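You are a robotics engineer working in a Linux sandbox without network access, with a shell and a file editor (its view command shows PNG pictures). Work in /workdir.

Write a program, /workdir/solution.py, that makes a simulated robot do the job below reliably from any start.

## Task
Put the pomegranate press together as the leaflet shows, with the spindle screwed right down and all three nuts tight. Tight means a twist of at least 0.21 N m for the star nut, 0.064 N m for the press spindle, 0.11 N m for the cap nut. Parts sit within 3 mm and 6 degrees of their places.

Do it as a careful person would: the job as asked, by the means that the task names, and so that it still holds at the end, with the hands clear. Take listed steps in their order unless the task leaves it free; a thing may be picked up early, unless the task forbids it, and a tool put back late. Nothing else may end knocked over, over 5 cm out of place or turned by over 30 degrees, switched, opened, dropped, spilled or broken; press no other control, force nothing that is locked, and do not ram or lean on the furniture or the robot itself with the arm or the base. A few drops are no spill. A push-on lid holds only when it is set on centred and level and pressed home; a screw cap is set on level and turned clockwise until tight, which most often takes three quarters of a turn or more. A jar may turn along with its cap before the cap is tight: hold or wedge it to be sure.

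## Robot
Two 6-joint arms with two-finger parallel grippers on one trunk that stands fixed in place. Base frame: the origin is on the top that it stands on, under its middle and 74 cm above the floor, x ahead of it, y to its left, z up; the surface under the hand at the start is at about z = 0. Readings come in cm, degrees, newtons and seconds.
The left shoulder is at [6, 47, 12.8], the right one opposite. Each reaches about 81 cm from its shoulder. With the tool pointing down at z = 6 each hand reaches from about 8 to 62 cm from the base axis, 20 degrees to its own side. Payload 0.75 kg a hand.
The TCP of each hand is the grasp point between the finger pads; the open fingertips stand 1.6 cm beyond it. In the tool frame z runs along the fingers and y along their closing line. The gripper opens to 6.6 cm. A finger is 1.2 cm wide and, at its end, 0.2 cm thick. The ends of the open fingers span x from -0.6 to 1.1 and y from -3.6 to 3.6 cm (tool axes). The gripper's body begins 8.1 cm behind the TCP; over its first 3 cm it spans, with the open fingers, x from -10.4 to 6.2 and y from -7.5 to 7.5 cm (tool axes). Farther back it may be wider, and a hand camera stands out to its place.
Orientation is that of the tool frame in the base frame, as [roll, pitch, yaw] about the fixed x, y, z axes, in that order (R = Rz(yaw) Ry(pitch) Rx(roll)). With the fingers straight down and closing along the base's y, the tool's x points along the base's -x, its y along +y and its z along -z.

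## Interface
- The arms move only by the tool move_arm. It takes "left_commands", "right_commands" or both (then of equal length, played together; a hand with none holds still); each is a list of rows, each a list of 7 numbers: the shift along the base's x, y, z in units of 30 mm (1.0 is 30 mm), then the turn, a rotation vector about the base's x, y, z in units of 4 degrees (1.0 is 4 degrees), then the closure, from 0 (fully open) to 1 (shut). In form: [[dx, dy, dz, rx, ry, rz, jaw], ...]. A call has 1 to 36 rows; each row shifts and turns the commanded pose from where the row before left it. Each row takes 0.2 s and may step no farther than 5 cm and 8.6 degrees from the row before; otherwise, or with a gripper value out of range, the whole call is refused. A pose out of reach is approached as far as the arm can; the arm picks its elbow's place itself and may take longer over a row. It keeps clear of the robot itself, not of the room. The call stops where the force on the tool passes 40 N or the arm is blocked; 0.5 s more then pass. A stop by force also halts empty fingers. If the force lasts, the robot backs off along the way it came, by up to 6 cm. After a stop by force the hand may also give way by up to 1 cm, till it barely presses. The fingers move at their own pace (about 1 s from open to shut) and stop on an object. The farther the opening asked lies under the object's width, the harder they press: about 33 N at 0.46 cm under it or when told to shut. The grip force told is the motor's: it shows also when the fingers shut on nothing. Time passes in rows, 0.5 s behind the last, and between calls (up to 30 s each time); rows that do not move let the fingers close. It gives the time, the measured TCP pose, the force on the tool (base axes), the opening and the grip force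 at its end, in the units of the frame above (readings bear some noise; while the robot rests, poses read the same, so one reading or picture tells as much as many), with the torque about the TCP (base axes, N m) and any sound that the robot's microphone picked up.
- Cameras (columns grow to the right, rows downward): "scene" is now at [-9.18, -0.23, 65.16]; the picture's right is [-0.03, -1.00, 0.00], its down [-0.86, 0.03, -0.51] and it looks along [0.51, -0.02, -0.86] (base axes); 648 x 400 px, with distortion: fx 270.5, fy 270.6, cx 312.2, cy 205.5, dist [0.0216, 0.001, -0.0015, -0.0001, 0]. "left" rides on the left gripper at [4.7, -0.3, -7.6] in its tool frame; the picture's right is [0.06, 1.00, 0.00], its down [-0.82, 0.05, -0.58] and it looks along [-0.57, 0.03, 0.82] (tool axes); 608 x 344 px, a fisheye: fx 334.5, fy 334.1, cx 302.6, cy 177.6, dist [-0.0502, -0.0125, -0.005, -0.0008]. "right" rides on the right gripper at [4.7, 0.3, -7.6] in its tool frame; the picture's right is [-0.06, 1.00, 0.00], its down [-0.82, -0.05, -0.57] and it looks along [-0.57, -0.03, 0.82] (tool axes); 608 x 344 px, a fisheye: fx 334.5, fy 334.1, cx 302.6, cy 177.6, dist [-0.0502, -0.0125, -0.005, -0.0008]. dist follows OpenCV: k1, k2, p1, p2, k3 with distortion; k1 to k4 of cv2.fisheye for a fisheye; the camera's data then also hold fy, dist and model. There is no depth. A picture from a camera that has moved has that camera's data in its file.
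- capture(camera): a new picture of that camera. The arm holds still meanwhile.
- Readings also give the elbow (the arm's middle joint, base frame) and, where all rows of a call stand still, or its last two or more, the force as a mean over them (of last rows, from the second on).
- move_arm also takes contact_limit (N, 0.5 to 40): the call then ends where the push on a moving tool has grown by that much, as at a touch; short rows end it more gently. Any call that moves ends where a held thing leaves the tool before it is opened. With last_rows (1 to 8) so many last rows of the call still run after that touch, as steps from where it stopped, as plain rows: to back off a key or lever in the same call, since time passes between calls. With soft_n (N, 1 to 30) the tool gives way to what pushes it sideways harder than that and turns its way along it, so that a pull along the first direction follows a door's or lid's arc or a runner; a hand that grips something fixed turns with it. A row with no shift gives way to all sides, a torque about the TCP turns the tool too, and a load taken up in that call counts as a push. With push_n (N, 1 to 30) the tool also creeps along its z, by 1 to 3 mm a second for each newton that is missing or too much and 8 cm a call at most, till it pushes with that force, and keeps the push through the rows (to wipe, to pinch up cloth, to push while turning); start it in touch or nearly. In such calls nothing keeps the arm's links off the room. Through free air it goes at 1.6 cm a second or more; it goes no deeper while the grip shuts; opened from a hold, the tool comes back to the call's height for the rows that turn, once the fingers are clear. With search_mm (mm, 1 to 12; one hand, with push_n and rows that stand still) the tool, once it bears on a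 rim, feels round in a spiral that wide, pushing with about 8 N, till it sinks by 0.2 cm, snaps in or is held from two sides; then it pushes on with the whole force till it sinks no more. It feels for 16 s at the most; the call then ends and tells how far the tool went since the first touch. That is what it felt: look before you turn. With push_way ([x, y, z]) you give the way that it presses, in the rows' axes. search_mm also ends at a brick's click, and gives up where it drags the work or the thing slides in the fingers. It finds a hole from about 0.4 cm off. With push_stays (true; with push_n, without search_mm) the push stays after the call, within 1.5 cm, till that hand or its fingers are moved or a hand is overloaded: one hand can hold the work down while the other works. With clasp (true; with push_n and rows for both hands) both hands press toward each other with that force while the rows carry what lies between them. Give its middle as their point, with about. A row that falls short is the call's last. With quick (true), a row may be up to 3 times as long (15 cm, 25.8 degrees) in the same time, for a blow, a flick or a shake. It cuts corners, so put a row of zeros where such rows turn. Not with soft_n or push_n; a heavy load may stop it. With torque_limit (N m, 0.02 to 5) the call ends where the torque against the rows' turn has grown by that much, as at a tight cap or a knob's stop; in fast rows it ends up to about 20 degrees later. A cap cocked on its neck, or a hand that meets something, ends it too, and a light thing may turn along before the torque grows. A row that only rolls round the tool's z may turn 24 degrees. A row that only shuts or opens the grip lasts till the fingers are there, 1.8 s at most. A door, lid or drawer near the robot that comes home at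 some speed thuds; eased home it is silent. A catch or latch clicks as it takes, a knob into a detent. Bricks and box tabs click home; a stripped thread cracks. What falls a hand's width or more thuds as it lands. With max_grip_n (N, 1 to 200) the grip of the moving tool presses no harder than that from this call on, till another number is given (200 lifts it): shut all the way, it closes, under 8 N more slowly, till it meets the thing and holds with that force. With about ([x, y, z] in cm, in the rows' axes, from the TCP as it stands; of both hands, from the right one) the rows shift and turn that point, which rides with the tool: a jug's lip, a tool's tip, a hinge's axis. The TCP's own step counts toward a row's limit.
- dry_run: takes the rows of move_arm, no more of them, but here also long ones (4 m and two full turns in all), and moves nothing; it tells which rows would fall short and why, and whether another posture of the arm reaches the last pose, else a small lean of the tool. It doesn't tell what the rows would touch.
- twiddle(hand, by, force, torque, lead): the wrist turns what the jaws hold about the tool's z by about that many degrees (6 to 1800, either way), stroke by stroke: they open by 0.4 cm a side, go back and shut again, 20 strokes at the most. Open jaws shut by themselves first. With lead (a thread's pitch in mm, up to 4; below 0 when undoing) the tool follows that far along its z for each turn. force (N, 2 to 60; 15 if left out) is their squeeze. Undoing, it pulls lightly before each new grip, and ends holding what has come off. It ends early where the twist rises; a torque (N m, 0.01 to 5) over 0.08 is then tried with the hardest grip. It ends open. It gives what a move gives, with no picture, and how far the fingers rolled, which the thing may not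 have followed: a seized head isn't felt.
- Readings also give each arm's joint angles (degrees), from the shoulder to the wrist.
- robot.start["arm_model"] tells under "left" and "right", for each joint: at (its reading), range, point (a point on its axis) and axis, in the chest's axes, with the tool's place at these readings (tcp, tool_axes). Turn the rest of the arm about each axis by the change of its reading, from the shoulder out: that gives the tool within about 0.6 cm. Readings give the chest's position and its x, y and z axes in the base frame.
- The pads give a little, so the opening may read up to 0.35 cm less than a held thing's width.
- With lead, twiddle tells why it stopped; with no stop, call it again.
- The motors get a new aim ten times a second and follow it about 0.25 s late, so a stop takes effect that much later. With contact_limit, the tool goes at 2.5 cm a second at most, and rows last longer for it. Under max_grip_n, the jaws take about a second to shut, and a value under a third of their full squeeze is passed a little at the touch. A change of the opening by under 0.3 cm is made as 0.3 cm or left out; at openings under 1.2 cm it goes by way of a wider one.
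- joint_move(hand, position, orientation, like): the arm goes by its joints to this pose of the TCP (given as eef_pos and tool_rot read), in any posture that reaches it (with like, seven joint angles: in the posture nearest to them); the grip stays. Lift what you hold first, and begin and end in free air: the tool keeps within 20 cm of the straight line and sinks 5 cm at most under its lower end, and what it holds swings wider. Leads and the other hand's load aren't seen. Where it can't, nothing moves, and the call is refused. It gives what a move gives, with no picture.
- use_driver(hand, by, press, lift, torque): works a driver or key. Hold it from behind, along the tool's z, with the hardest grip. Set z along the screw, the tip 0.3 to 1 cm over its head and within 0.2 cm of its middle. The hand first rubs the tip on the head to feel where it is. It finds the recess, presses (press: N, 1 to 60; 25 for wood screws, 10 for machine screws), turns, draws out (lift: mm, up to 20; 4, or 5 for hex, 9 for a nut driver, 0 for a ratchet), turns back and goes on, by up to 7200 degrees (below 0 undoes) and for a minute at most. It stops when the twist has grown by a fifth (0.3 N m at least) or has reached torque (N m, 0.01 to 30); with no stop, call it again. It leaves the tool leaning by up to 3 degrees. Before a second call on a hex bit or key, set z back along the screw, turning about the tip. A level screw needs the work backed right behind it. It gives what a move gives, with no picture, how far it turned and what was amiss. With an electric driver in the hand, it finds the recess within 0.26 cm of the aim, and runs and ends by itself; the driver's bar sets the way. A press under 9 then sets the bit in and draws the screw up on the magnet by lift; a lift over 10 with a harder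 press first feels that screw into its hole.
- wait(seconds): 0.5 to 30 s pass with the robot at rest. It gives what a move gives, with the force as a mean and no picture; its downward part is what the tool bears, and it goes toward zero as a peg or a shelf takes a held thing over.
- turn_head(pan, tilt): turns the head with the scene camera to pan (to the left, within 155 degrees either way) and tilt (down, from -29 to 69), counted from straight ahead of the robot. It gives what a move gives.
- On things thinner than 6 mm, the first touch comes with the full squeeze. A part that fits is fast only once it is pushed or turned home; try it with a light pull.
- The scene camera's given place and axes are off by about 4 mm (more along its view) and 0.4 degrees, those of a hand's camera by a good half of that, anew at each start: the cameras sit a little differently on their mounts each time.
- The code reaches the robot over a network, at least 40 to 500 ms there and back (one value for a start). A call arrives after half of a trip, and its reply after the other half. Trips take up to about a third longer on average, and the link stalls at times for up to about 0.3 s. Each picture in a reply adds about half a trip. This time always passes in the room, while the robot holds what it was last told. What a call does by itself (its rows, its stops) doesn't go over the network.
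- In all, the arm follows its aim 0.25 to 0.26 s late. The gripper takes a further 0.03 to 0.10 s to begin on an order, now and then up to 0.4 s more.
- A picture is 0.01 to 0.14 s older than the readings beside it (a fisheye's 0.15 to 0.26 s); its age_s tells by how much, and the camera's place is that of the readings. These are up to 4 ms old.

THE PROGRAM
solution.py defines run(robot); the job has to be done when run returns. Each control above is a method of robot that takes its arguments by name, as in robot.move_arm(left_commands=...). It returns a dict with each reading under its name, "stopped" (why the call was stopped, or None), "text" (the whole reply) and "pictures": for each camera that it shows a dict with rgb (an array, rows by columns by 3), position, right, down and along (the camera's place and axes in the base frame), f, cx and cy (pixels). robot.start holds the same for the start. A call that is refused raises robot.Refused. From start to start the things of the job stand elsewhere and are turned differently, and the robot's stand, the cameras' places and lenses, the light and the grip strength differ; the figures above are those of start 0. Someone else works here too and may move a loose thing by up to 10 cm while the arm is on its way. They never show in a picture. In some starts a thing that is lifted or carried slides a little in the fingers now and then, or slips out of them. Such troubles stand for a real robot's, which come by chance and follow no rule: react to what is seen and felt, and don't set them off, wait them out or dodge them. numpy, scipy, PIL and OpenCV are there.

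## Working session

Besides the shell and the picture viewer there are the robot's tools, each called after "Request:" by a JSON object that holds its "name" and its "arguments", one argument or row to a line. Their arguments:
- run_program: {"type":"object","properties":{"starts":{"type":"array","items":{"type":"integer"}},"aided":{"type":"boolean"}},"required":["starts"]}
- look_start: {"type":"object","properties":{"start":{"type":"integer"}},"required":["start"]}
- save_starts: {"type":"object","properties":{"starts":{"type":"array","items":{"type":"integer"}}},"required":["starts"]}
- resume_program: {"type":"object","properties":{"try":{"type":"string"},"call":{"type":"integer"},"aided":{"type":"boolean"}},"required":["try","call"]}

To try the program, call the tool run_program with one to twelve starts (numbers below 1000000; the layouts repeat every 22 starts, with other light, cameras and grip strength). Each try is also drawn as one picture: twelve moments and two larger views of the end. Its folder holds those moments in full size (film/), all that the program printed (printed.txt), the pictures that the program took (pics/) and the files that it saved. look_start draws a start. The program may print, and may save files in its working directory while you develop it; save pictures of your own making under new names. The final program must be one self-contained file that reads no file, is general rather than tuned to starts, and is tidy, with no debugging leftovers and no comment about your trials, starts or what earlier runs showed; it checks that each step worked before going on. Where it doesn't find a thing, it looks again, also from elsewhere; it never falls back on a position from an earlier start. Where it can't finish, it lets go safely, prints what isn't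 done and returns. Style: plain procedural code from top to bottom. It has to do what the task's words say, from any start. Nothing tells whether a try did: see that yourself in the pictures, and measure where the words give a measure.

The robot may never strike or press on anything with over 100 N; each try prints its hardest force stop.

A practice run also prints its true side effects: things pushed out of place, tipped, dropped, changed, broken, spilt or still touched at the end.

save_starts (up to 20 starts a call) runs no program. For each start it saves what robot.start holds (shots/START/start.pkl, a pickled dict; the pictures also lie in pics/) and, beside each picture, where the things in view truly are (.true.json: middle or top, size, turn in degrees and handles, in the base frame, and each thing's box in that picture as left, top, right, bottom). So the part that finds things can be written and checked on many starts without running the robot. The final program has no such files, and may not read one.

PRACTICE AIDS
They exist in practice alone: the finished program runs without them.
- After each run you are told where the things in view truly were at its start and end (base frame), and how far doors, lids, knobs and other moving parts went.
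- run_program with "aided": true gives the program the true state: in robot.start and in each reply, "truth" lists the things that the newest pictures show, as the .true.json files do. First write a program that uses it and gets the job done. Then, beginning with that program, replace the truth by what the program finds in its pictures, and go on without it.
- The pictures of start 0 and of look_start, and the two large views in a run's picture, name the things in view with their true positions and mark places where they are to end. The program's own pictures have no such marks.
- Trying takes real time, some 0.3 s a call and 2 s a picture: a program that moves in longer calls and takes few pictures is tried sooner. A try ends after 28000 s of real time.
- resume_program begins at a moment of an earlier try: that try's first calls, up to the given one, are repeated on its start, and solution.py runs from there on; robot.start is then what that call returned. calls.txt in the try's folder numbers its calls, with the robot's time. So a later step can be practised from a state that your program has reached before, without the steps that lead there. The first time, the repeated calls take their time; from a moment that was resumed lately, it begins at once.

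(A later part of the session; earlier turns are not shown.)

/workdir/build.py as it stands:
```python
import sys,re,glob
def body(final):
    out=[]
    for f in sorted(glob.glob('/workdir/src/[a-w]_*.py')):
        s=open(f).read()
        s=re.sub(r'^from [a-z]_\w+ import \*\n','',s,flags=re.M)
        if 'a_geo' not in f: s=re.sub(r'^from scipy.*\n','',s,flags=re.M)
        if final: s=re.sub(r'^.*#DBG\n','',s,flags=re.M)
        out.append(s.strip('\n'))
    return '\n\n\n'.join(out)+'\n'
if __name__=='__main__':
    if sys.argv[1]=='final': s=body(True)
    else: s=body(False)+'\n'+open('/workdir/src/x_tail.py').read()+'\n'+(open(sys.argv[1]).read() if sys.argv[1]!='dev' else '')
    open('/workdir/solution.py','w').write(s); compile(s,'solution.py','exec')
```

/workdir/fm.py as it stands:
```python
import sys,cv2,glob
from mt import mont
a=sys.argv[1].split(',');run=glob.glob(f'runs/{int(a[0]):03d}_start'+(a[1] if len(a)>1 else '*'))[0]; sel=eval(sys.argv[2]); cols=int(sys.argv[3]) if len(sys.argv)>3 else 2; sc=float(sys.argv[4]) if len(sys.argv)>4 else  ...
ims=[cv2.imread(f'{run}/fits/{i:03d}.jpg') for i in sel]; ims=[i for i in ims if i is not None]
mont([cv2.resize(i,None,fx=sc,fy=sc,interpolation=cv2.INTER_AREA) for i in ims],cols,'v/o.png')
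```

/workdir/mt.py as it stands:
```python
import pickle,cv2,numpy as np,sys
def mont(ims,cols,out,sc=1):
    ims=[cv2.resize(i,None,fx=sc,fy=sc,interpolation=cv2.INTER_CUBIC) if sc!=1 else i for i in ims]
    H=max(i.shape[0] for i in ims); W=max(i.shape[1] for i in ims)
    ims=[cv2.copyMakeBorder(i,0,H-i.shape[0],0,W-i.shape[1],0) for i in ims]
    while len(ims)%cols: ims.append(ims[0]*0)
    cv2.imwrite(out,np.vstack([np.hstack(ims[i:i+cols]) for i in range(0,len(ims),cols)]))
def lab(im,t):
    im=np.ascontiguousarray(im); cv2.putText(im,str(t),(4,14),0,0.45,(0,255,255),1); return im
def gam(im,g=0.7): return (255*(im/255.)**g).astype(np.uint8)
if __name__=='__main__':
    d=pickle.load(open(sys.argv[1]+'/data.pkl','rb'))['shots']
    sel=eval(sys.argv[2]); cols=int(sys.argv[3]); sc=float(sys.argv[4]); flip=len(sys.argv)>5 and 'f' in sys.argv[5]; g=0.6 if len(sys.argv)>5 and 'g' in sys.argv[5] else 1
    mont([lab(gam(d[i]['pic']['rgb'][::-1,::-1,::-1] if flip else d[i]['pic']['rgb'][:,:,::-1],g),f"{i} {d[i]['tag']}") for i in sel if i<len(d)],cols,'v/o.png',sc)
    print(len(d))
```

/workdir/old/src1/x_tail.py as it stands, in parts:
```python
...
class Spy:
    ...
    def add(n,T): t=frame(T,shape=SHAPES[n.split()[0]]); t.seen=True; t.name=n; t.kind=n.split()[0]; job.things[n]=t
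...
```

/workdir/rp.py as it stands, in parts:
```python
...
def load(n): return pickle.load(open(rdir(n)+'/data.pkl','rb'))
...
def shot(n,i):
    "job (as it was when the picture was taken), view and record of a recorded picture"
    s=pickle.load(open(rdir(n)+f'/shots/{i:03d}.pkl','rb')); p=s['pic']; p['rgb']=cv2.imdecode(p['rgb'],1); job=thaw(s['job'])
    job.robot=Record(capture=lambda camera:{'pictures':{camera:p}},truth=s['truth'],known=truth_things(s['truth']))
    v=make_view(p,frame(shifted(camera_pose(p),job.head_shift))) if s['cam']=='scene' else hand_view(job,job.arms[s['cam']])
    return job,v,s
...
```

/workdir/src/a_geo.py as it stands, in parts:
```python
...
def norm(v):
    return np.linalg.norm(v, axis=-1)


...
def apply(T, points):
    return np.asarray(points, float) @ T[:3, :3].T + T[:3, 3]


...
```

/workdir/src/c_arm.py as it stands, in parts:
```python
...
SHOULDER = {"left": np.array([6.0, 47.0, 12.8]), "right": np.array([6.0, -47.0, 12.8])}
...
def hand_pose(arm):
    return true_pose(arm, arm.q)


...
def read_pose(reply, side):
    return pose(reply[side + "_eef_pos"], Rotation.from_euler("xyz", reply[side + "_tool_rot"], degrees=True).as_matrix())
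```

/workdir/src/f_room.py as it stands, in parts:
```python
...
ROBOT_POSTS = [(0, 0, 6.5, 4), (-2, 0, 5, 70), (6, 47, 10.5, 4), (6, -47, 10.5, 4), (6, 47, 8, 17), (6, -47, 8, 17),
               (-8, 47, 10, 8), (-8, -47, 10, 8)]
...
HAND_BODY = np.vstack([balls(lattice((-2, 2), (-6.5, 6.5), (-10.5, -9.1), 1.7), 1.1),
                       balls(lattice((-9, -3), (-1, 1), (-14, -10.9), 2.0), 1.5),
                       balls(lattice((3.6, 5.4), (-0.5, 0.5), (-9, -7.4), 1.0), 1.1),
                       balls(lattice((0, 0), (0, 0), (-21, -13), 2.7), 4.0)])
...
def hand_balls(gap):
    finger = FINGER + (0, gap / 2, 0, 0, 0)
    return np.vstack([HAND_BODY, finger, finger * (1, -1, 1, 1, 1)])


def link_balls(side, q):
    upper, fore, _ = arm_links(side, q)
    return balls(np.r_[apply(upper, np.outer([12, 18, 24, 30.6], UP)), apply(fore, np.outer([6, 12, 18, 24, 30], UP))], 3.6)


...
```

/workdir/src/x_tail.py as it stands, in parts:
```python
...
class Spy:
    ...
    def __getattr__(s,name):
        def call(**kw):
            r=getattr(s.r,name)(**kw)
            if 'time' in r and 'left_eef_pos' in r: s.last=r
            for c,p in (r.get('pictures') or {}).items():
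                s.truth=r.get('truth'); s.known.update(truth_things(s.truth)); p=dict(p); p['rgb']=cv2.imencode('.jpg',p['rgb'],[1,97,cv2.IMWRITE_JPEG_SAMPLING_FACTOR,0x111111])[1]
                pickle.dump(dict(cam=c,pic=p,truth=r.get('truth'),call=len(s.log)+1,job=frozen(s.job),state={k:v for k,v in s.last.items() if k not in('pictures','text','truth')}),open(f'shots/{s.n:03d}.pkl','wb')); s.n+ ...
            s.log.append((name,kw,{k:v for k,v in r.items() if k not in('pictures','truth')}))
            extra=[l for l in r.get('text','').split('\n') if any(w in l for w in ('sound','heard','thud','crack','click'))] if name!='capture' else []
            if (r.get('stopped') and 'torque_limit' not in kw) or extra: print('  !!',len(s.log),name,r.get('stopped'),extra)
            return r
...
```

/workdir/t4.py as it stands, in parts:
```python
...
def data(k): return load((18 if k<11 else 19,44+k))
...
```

```bash
cd /workdir && tail -32 runs/020_start17/log.txt | grep -v "survey" | cut -c1-150; echo; sed -n '/== catcher/,$p' runs/020_start4/log.txt | grep -v survey | cut -c1-150 | head -50; sed -n '/== cup/,$p' runs/020_start2/log.txt | cut -c1-150 | head -12; head -1 runs/020_start2/log.txt; python fm.py 20,10 '[37,38,45,46,76,78]' 3 .6
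```

```text
   wiggled -0.12
   down 0.2 0 0.79 [-0.23  0.04] [1.9, 1.1, 17.1]
   down 0.2 0.2 0.77 [-0.22  0.03] [3.1, 1.8, 7.6]
   down 0.2 0.35 0.73 [-0.2  -0.02] [0.8, -1.3, 2.7]
   down 0.2 0.55 0.68 [-0.05  0.06] [1.5, 0.2, 7.1]
Trouble: washer 2 slipped out of the fingers.
  !! 654 move_arm None ['heard: thud']
  sweep ['washer 2'] {}
  sweep ['washer 2'] {'washer 2': np.float64(0.34)}
  grasp -9
  handover right -9 None
Trouble: the washer 2 can't be taken.
  grasp -9
  handover right -9 None
Trouble: the washer 2 can't be taken.
  grasp -9
  handover right -9 None
Trouble: the washer 2 can't be taken.
  grasp -9
  handover right -9 None
Trouble: the washer 2 can't be taken.
  grasp -9
  handover right -9 None
Trouble: the washer 2 can't be taken.
Not fitted: washer 2, star 1, star 2, spindle, grip, cap.

== catcher call 89 shot 23 t=218.5
  grasp -9
  calibrated left [0.9  1.1  1.08 1.29 0.53] [ 0.04 -0.13 -0.16 -3.15  3.42  2.86  0.41  0.14  0.04 -0.01 -0.22  0.03]
  handover left 2.85 [14.5 -1.5]
  look 0.47 0.86 [ 0.02 -0.06  0.01] 0
  look 0.47 0.89 [-0.09  0.14 -0.01] 0
  look 0.44 0.88 [ 0.01 -0.03  0.01] 0
  at grasp [ 0.08 -0.02  0.15] [ 0.01 -0.05 -0.16 -0.14 -0.11 -0.01]
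  gap 0.36 25.1
  look 0.42 0.85 [ 1.78  0.74 -0.01] 2
  look 0.4 0.94 [-0.09 -0.1   0.07] 0
  look 0.37 0.84 [-0.    0.    0.02] 0
  at grasp [-0.01  0.08 -0.07] [-0.08  0.07  0.06 -0.36 -0.52  0.1 ]
  gap 0.36 25.2
  line up 0.36 0.37 [ 0.35 -0.06  0.95  0.72 -0.28  1.06] [ -0.21   0.91 -14.38  -0.27   0.26   1.02]
  line up 0.38 0.27 [ 0.34 -0.07  0.92  0.95  0.29  1.09] [ -0.1    0.2  -13.86  -0.1    0.58   0.04]
  est-true (mid) [ 0.81 -0.15  0.06] tilt 0.6 0.0
   wiggled -0.08
   down 11.9 0 12.42 [-0.06 -0.22] [1.6, 2.7, 10.1]
   down 11.9 0.2 12.47 [-0.14 -0.05] [2.7, 3.8, 7.2]
   down 11.9 0.35 12.7 [ 0.06 -0.  ] [-1.5, -2.0, 2.3]
   down 11.9 0.55 12.68 [-0.09 -0.09] [3.5, 2.5, 7.2]
  line up 0.32 0.27 [ 0.28 -0.08  0.94  0.65  1.24  2.25] [ -0.27  -0.24 -14.65  -0.22   0.18   0.83]
  line up 0.32 0.26 [ 0.27 -0.08  0.96  0.57  1.36  2.16] [ -0.16   0.01 -13.54  -0.07  -0.01  -0.41]
  est-true (mid) [ 0.71 -0.19  0.02] tilt 0.1 1.0
   wiggled -0.09
   down 11.9 0 12.35 [0.05 0.02] [1.2, 2.5, 10.1]
   down 10.3 0 11.09 [-0.12 -0.01] [2.1, 0.8, 9.4]
   down 10.3 0.2 10.79 [-0.22  0.15] [5.9, 2.3, 7.2]
   down 10.3 0.35 10.75 [0.16 0.08] [-2.2, -2.4, -1.8]
   down 8.7 0 8.82 [-0.07  0.04] [1.1, -0.1, 2.1]
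   down 7.1 0 7.32 [ 0.05 -0.04] [0.7, 1.3, 0.9]
   down 5.5 0 5.82 [-0.   -0.04] [0.3, 0.6, 1.3]
   down 3.9 0 4.23 [ 0.02 -0.04] [0.3, 0.8, 1.0]
   down 2.3 0 2.72 [-0.13 -0.  ] [1.9, 1.2, 3.0]
  !! 177 move_arm stopped in row 6 (right hand): the held thing left the tool; the commanded pose is now the measured one []
Trouble: pan slipped out of the fingers.
  grasp 2.88
  look 0.03 0.01 [-1.61  0.03  0.  ] 8
Trouble: the pan is not where it was seen.
  grasp 2.88
  look 0.03 0.01 [-1.95 -1.68  0.  ] 5
Trouble: the pan is not where it was seen.
  grasp 2.88
  look 0.03 0.01 [-1.15  0.09  0.  ] 9
Trouble: the pan is not where it was seen.
  grasp 2.88
  look 0.02 0.01 [-2.37 -1.52  0.02] 1
Trouble: the pan is not where it was seen.
  grasp 2.88
== cup call 63 shot 17 t=156.4
  grasp 2.4
  look 0.54 0.95 [0.57 0.41 0.08] 0
  look 0.5 0.94 [ 0.01  0.01 -0.03] 0
  look 0.49 0.94 [ 0.01 -0.   -0.01] 0
  at grasp [-0.76  0.13  2.46] [ 0.49 -0.23 -2.44 -5.32  2.04  0.19]
  gap 0.0 10.1
Trouble: the fingers did not close on the catcher.
  survey {'catcher': np.float64(0.47), 'disc': np.float64(0.79), 'star 1': np.float64(0.61), 'star 2': np.float64(0.43), 'basket': np.float64(0.47), '
  grasp 2.4
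  look 0.55 0.96 [0.58 0.41 0.06] 0
  look 0.5 0.92 [-0.01 -0.01  0.  ] 0
  survey {'catcher': np.float64(0.37), 'cup': np.float64(0.29), 'disc': np.float64(0.53), 'star 1': np.float64(0.42), 'star 2': np.float64(0.42), 'basket': np.float64(0.31), 'grip': np.float64(0.35), 'cap': np.float64(0.35), 'plunger': np.float64(0.37)} ['spindle']
```

View /workdir/v/o.png

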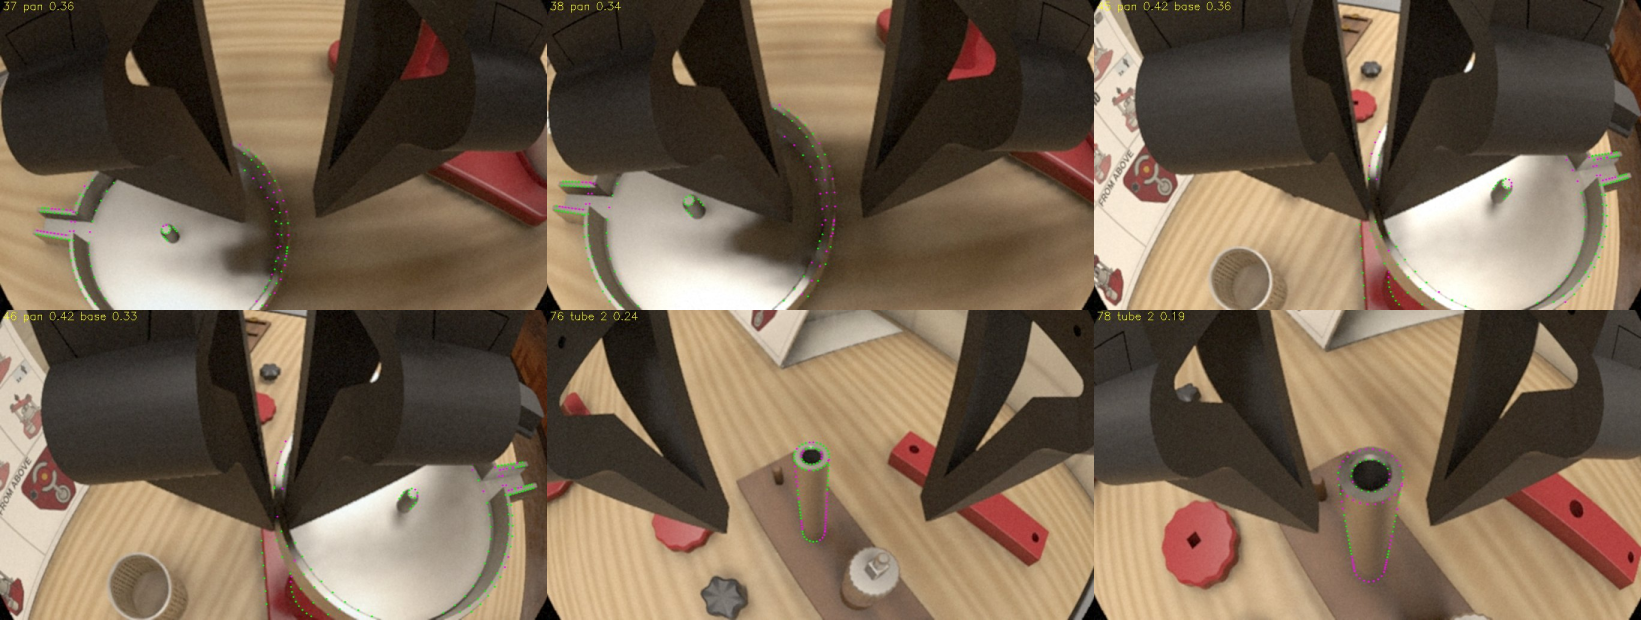

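```bash
cd /workdir && sed -n '/== bar/,/slipped/p' runs/020_start17/log.txt | cut -c1-150; python - <<'E'
from rp import *
d=load((20,2))['log']
for i in range(63,76):
    n,kw,r=d[i]
    if n=='move_arm': print(i+1,len(kw['right_commands']),r['right_eef_pos'],r['right_joint angles'],[l for l in r['text'].split('\n') if 'short' in l or 'itself' in l])
print(pickle.load(open('shots/2/start.pkl','rb'))['arm_model']['right'])
E
python fm.py 20,17 '[115,116,117,120,121,122]' 3 .6
```

```text
== bar call 600 shot 111 t=1709.3
  grasp 1.51
  look 0.45 0.79 [-0.16  0.01 -0.01] 0
  look 0.51 0.79 [ 0.11 -0.03 -0.01] 0
  look 0.51 0.72 [0.01 0.   0.03] 0
  at grasp [-0.15  0.1   0.17] [-0.23  0.04 -0.13 -0.19  0.03  0.04]
  gap 1.41 33.2
  line up 0.43 0.33 [ 0.35 -0.01  1.27  0.43  0.37 -0.58] [ 0.25 -0.11 -3.55  0.71  0.43  0.  ]
  line up 0.39 0.35 [ 0.35 -0.01  1.28  0.18  0.41 -0.23] [-0.04  0.23 -1.82  0.04 -0.72 -0.  ]
  est-true (mid) [ 0.05 -0.07  0.02] tilt 0.7 1.0
   wiggled -0.4
   down 0.2 0 0.51 [-0.02  0.01] [-0.2, -0.9, 14.6]
  seated 0.36 [0.04 0.02 0.01] 0.1 | true [-6.72  0.1  17.6 ] tilt 0 yaw -111 base [ 36.2 -15.2 -85. ]
== washer 1 call 629 shot 117 t=1778.6
  grasp 2.18
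  look 0.44 0.8 [-1.36  0.23 -0.04] 0
  look 0.35 0.8 [-0.    0.03  0.03] 0
  look 0.4 0.77 [0.01 0.02 0.02] 0
  at grasp [-0.06 -0.01  0.  ] [ 0.05 -0.05 -0.04  0.1   0.17  0.12]
  gap 1.47 33.5
  line up 0.35 0.39 [ 0.46 -0.02  1.3   0.13 -0.68  0.02] [-0.16  0.06 -3.61 -0.12 -0.38 -0.  ]
  line up 0.44 0.4 [ 0.47 -0.01  1.28  0.27 -0.84  0.01] [-0.11 -0.04 -2.2  -0.23 -0.25 -0.  ]
  est-true (mid) [ 0.03 -0.02 -0.1 ] tilt 0.3 1.0
   wiggled -0.12
   down 0.2 0 0.79 [-0.23  0.04] [1.9, 1.1, 17.1]
   down 0.2 0.2 0.77 [-0.22  0.03] [3.1, 1.8, 7.6]
   down 0.2 0.35 0.73 [-0.2  -0.02] [0.8, -1.3, 2.7]
   down 0.2 0.55 0.68 [-0.05  0.06] [1.5, 0.2, 7.1]
Trouble: washer 2 slipped out of the fingers.
64 2 [18.82, -24.92, 8.47] [61.3, -13.2, 0.0, 133.1, -2.1, 58.5, -87.5] []
65 36 [23.1, -48.75, 19.84] [-3.4, -29.7, 0.0, 124.0, -2.1, 94.5, -69.7] []
66 36 [-0.45, -61.13, 10.36] [-110.8, -15.1, 0.0, 134.9, -3.0, 85.4, -39.3] []
67 5 [-0.53, -61.1, 7.25] [-111.1, -11.2, 0.0, 138.2, -2.9, 78.1, -39.1] []
69 2 [-0.53, -61.11, 7.26] [-111.1, -11.2, 0.0, 138.2, -2.9, 78.1, -39.1] []
70 11 [1.25, -61.29, 4.93] [-106.9, -25.7, 0.0, 151.6, -1.4, 58.7, -34.5] ["right hand out of reach, approached as far as the arm can: row 8 (row 8: the arm would meet the robot's body; short by 0.5 cm and 4.0 degrees)"]
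71 5 [1.25, -61.28, 4.92] [-106.9, -25.7, 0.0, 151.7, -1.4, 58.7, -34.5] ["right hand out of reach, approached as far as the arm can: row 1 (row 1: the arm would meet the robot's body; short by 0.4 cm and 0.0 degrees)"]
73 10 [1.26, -61.26, 4.91] [-106.8, -25.7, 0.0, 151.7, -1.4, 58.7, -34.5] ["right hand out of reach, approached as far as the arm can: row 1 (row 1: the arm would meet the robot's body; short by 0.5 cm and 0.0 degrees)"]
74 5 [1.26, -61.24, 4.9] [-106.8, -25.7, 0.0, 151.7, -1.4, 58.7, -34.5] ["right hand out of reach, approached as far as the arm can: row 1 (row 1: the arm would meet the robot's body; short by 0.4 cm and 0.0 degrees)"]
76 2 [1.27, -61.2, 4.92] [-106.8, -26.0, 0.0, 151.9, -1.6, 58.6, -34.5] []
{'at': [35.78, -15.3, 0.0, 90.43, -0.09, 105.43, 35.59], 'range': [[-175.0, 175.0], [-104.0, 70.0], [0.0, 0.0], [2.0, 178.0], [-175.0, 175.0], [-105.0, 126.0], [-175.0, 175.0]], 'point': [[6.0, -47.0, -4.8], [6.0, -47.0, 0.0], [6.0, -47.0, 0.0], [4.24, -48.27, 30.51], [19.92, -36.97, 35.64], [27.76, -31.32, 38.21], [27.69, -31.39, 27.74]], 'axis': [[0.0, 0.0, 1.0], [-0.5846, 0.8113, 0.0], [0.0, 0.0, 0.0], [-0.5846, 0.8113, 0.0], [0.7841, 0.565, 0.2566], [-0.5843, 0.8115, -0.0015], [-0.007, -0.0069, -1.0]], 'slides': [False, False, False, False, False, False, False], 'tcp': [27.63, -31.46, 18.24], 'tool_axes': [[-1.0, -0.0021, 0.0062], [-0.0021, 1.0, -0.0069], [-0.0062, -0.0069, -1.0]]}
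```

View /workdir/v/o.png

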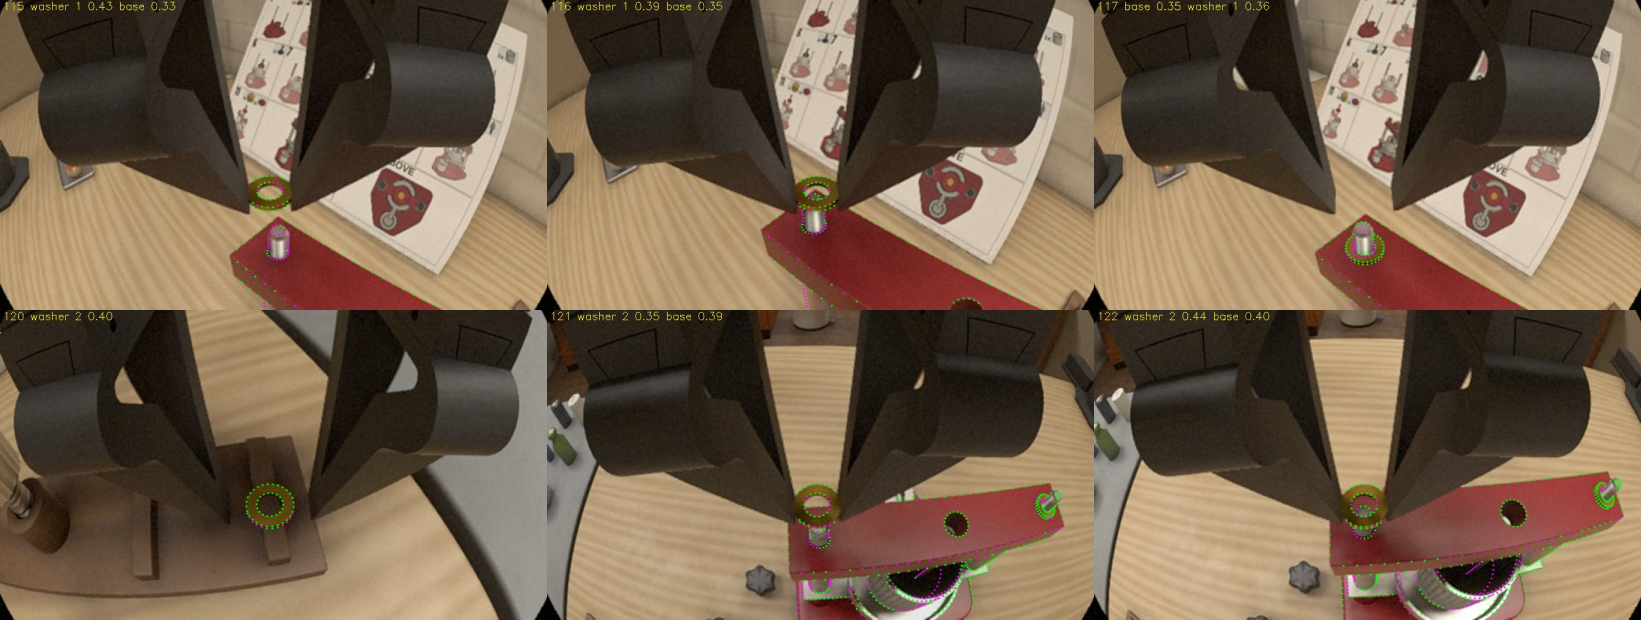

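```bash
cd /workdir && python - <<'E'
from rp import *
job,v,s=shot((20,2),20); arm=job.arms['right']; T=hand_pose(arm); print(T.round(2))
B=np.r_[np.c_[apply(T,hand_balls(6.6)[:,:3]),hand_balls(6.6)[:,3:]],link_balls('right',arm.q)[4:]]
for p in ROBOT_POSTS:
    g=np.maximum(np.hypot(B[:,0]-p[0],B[:,1]-p[1])-p[2]-B[:,3],B[:,2]-B[:,4]-p[3]); i=g.argmin(); print(p,g.min().round(1),B[i].round(1))
import glob
for f in sorted(glob.glob('runs/0*/data.pkl')):
    try: d=pickle.load(open(f,'rb'))['log']
    except Exception: continue
    L=[(r['right_eef_pos'] if 'right_commands' in kw else r['left_eef_pos'],[l[l.index('(row'):][:90] for l in r['text'].split('\n') if 'short' in l and '(row' in l]) for n,kw,r in d if n=='move_arm' and 'short' in r.get('text','')]
    if L and f>'runs/012': print(f,len(L),L[:2])
E
python fm.py 20,2 '[18,20]' 2 .7
```

```text
[[ -0.26   0.97   0.03   1.97]
 [  0.96   0.25   0.09 -60.87]
 [  0.08   0.06  -1.     5.12]
 [  0.     0.     0.     1.  ]]
(0, 0, 6.5, 4) 34.6 [  6.9 -44.1  38.8   3.6   3.6]
(-2, 0, 5, 70) 36.4 [  6.9 -44.1  38.8   3.6   3.6]
(6, 47, 10.5, 4) 77.0 [  6.9 -44.1  38.8   3.6   3.6]
(6, -47, 10.5, 4) 1.0 [  5.5 -58.7   5.2   0.2   0.2]
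(6, 47, 8, 17) 79.5 [  6.9 -44.1  38.8   3.6   3.6]
(6, -47, 8, 17) 1.5 [  0.8 -56.2  12.9   1.1   1.1]
(-8, 47, 10, 8) 78.7 [  6.9 -44.1  38.8   3.6   3.6]
(-8, -47, 10, 8) 3.6 [  0.3 -58.2  12.7   1.1   1.1]
runs/020_start2/data.pkl 26 [([21.99, -52.38, 4.74], ["(row 6: the arm would meet the robot's body; short by 0.4 cm and 0.0 degrees)"]), ([21.97, -52.38, 4.73], ["(row 1: the arm would meet the robot's body; short by 0.7 cm and 1.0 degrees)"])]
```

View /workdir/runs/020_start2/film.png

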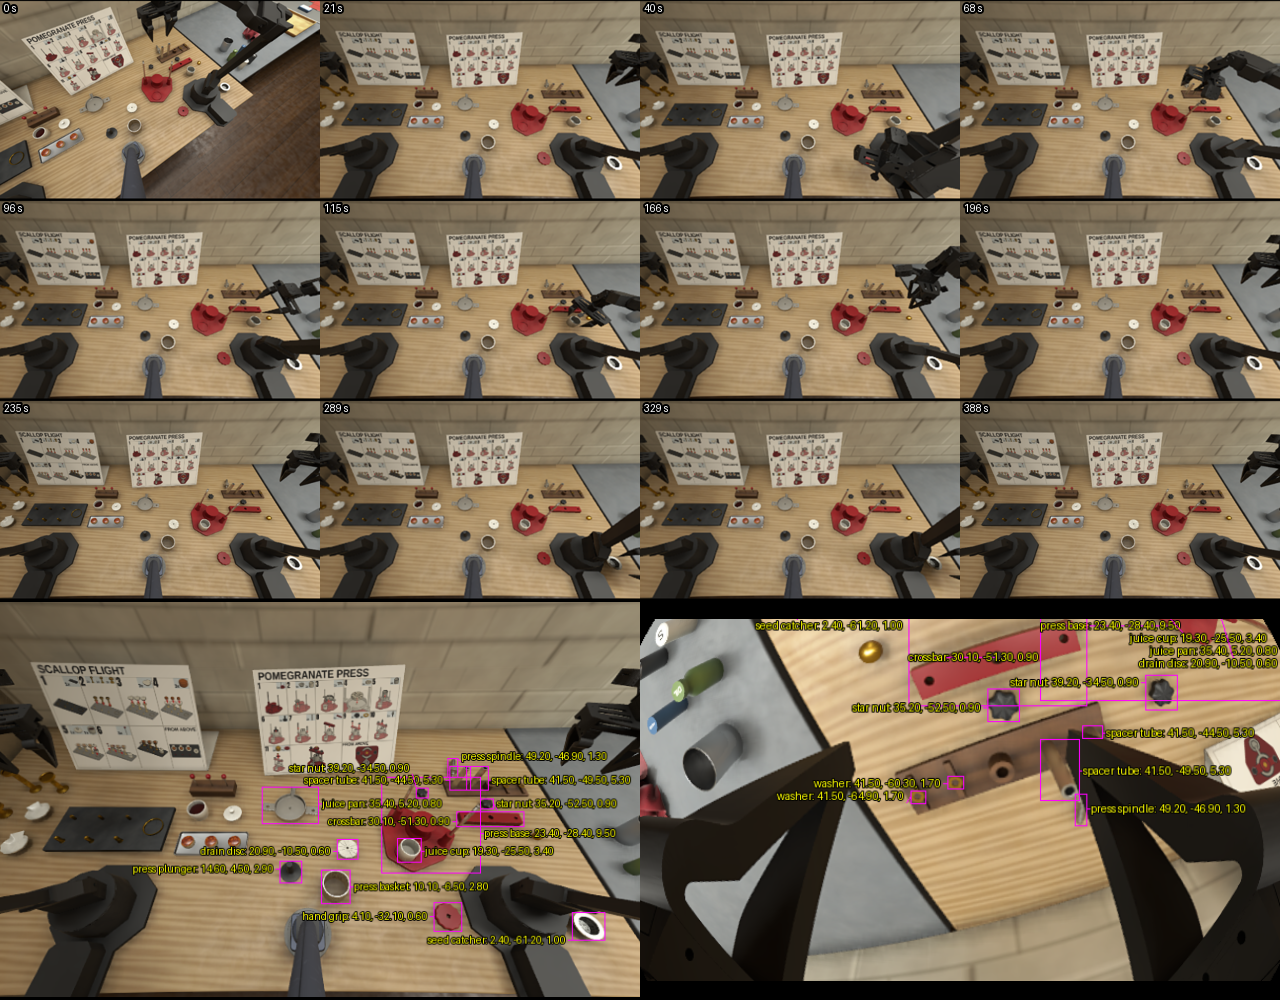

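```bash
cd /workdir && python - <<'E'
from rp import *
import glob
def dist(side,r):
    T=read_pose(r,side); H=hand_balls(r[side+'_finger_gap']); P=apply(T,H[:,:3]); d=norm(P[:,:2]-SHOULDER[side][:2])-H[:,3]; n=len(HAND_BODY)
    i=d[:n].argmin(); j=d[n:].argmin()+n
    return f"body {d[i]:.1f} z{P[i,2]:.0f} {H[i,:3].round()} finger {d[j]:.1f} z{P[j,2]:.0f} tcp {norm(T[:2,3]-SHOULDER[side][:2]):.1f} z{T[2,3]:.1f} q{np.round(r[side+'_joint angles'])[[1,3,4,5,6]]}",min(d)
seen=set()
for f in sorted(glob.glob('runs/0[12]*/data.pkl')):
    try: d=pickle.load(open(f,'rb'))['log']
    except Exception: continue
    for n,kw,r in d:
        if n=='move_arm':
            side='right' if 'right_commands' in kw else 'left'; s,m=dist(side,r); sh='short' in r['text']; key=(f,sh,round(m/1.5))
            if (sh or m<12.5) and key not in seen: seen.add(key); print(f[5:16],sh,s)
E
```

```text
011_start3/ False body 12.4 z28 [  0.   0. -21.] finger 17.6 z14 tcp 26.3 z10.6 q[-29. 148.  27.  37. -72.]
013_start3/ False body 11.9 z17 [ 2. -6. -9.] finger 12.7 z14 tcp 19.6 z7.5 q[-22. 143.   0.  60.  75.]
014_start3/ False body 9.0 z28 [  0.   0. -21.] finger 13.1 z15 tcp 18.4 z9.1 q[-38. 155. -33.  59.  52.]
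015_start4/ False body 10.7 z31 [  0.   0. -21.] finger 15.3 z17 tcp 24.3 z13.8 q[-37. 146. -29.  49.  78.]
020_start10 False body 9.1 z27 [ 5. -0. -7.] finger 10.7 z17 tcp 12.0 z18.3 q[-28. 129.   1. 104.   2.]
020_start10 False body 12.2 z27 [ 5. -0. -7.] finger 13.6 z17 tcp 15.0 z18.1 q[-22. 125.   0. 103.   1.]
020_start17 False body 10.8 z31 [  0.   0. -21.] finger 15.6 z18 tcp 22.4 z12.8 q[-36. 147. -33.  56.  56.]
020_start2/ False body 9.3 z34 [ 5.  0. -9.] finger 10.2 z29 tcp 15.1 z24.2 q[-38. 122. -16. 101. -20.]
020_start2/ False body 11.0 z18 [ 2. -6. -9.] finger 11.0 z15 tcp 15.9 z7.7 q[-23. 144.  -0.  70.  46.]
020_start2/ True body 10.5 z15 [  2.  -6. -10.] finger 11.1 z11 tcp 16.9 z4.7 q[-26. 152.  -2.  53.  41.]
020_start2/ False body 13.4 z21 [ 2.  6. -9.] finger 12.1 z10 tcp 15.5 z10.4 q[-15. 135.  -3.  85. -39.]
020_start2/ True body 9.7 z14 [ 2.  6. -9.] finger 10.0 z12 tcp 14.9 z5.0 q[-28. 153.  -1.  58. -33.]
020_start4/ False body 11.6 z32 [  0.   0. -21.] finger 16.0 z19 tcp 23.0 z13.9 q[-35. 144. -32.  58.  57.]
020_start4/ False body 10.4 z31 [  0.   0. -21.] finger 15.5 z18 tcp 22.1 z13.1 q[-38. 147. -33.  57.  54.]
```

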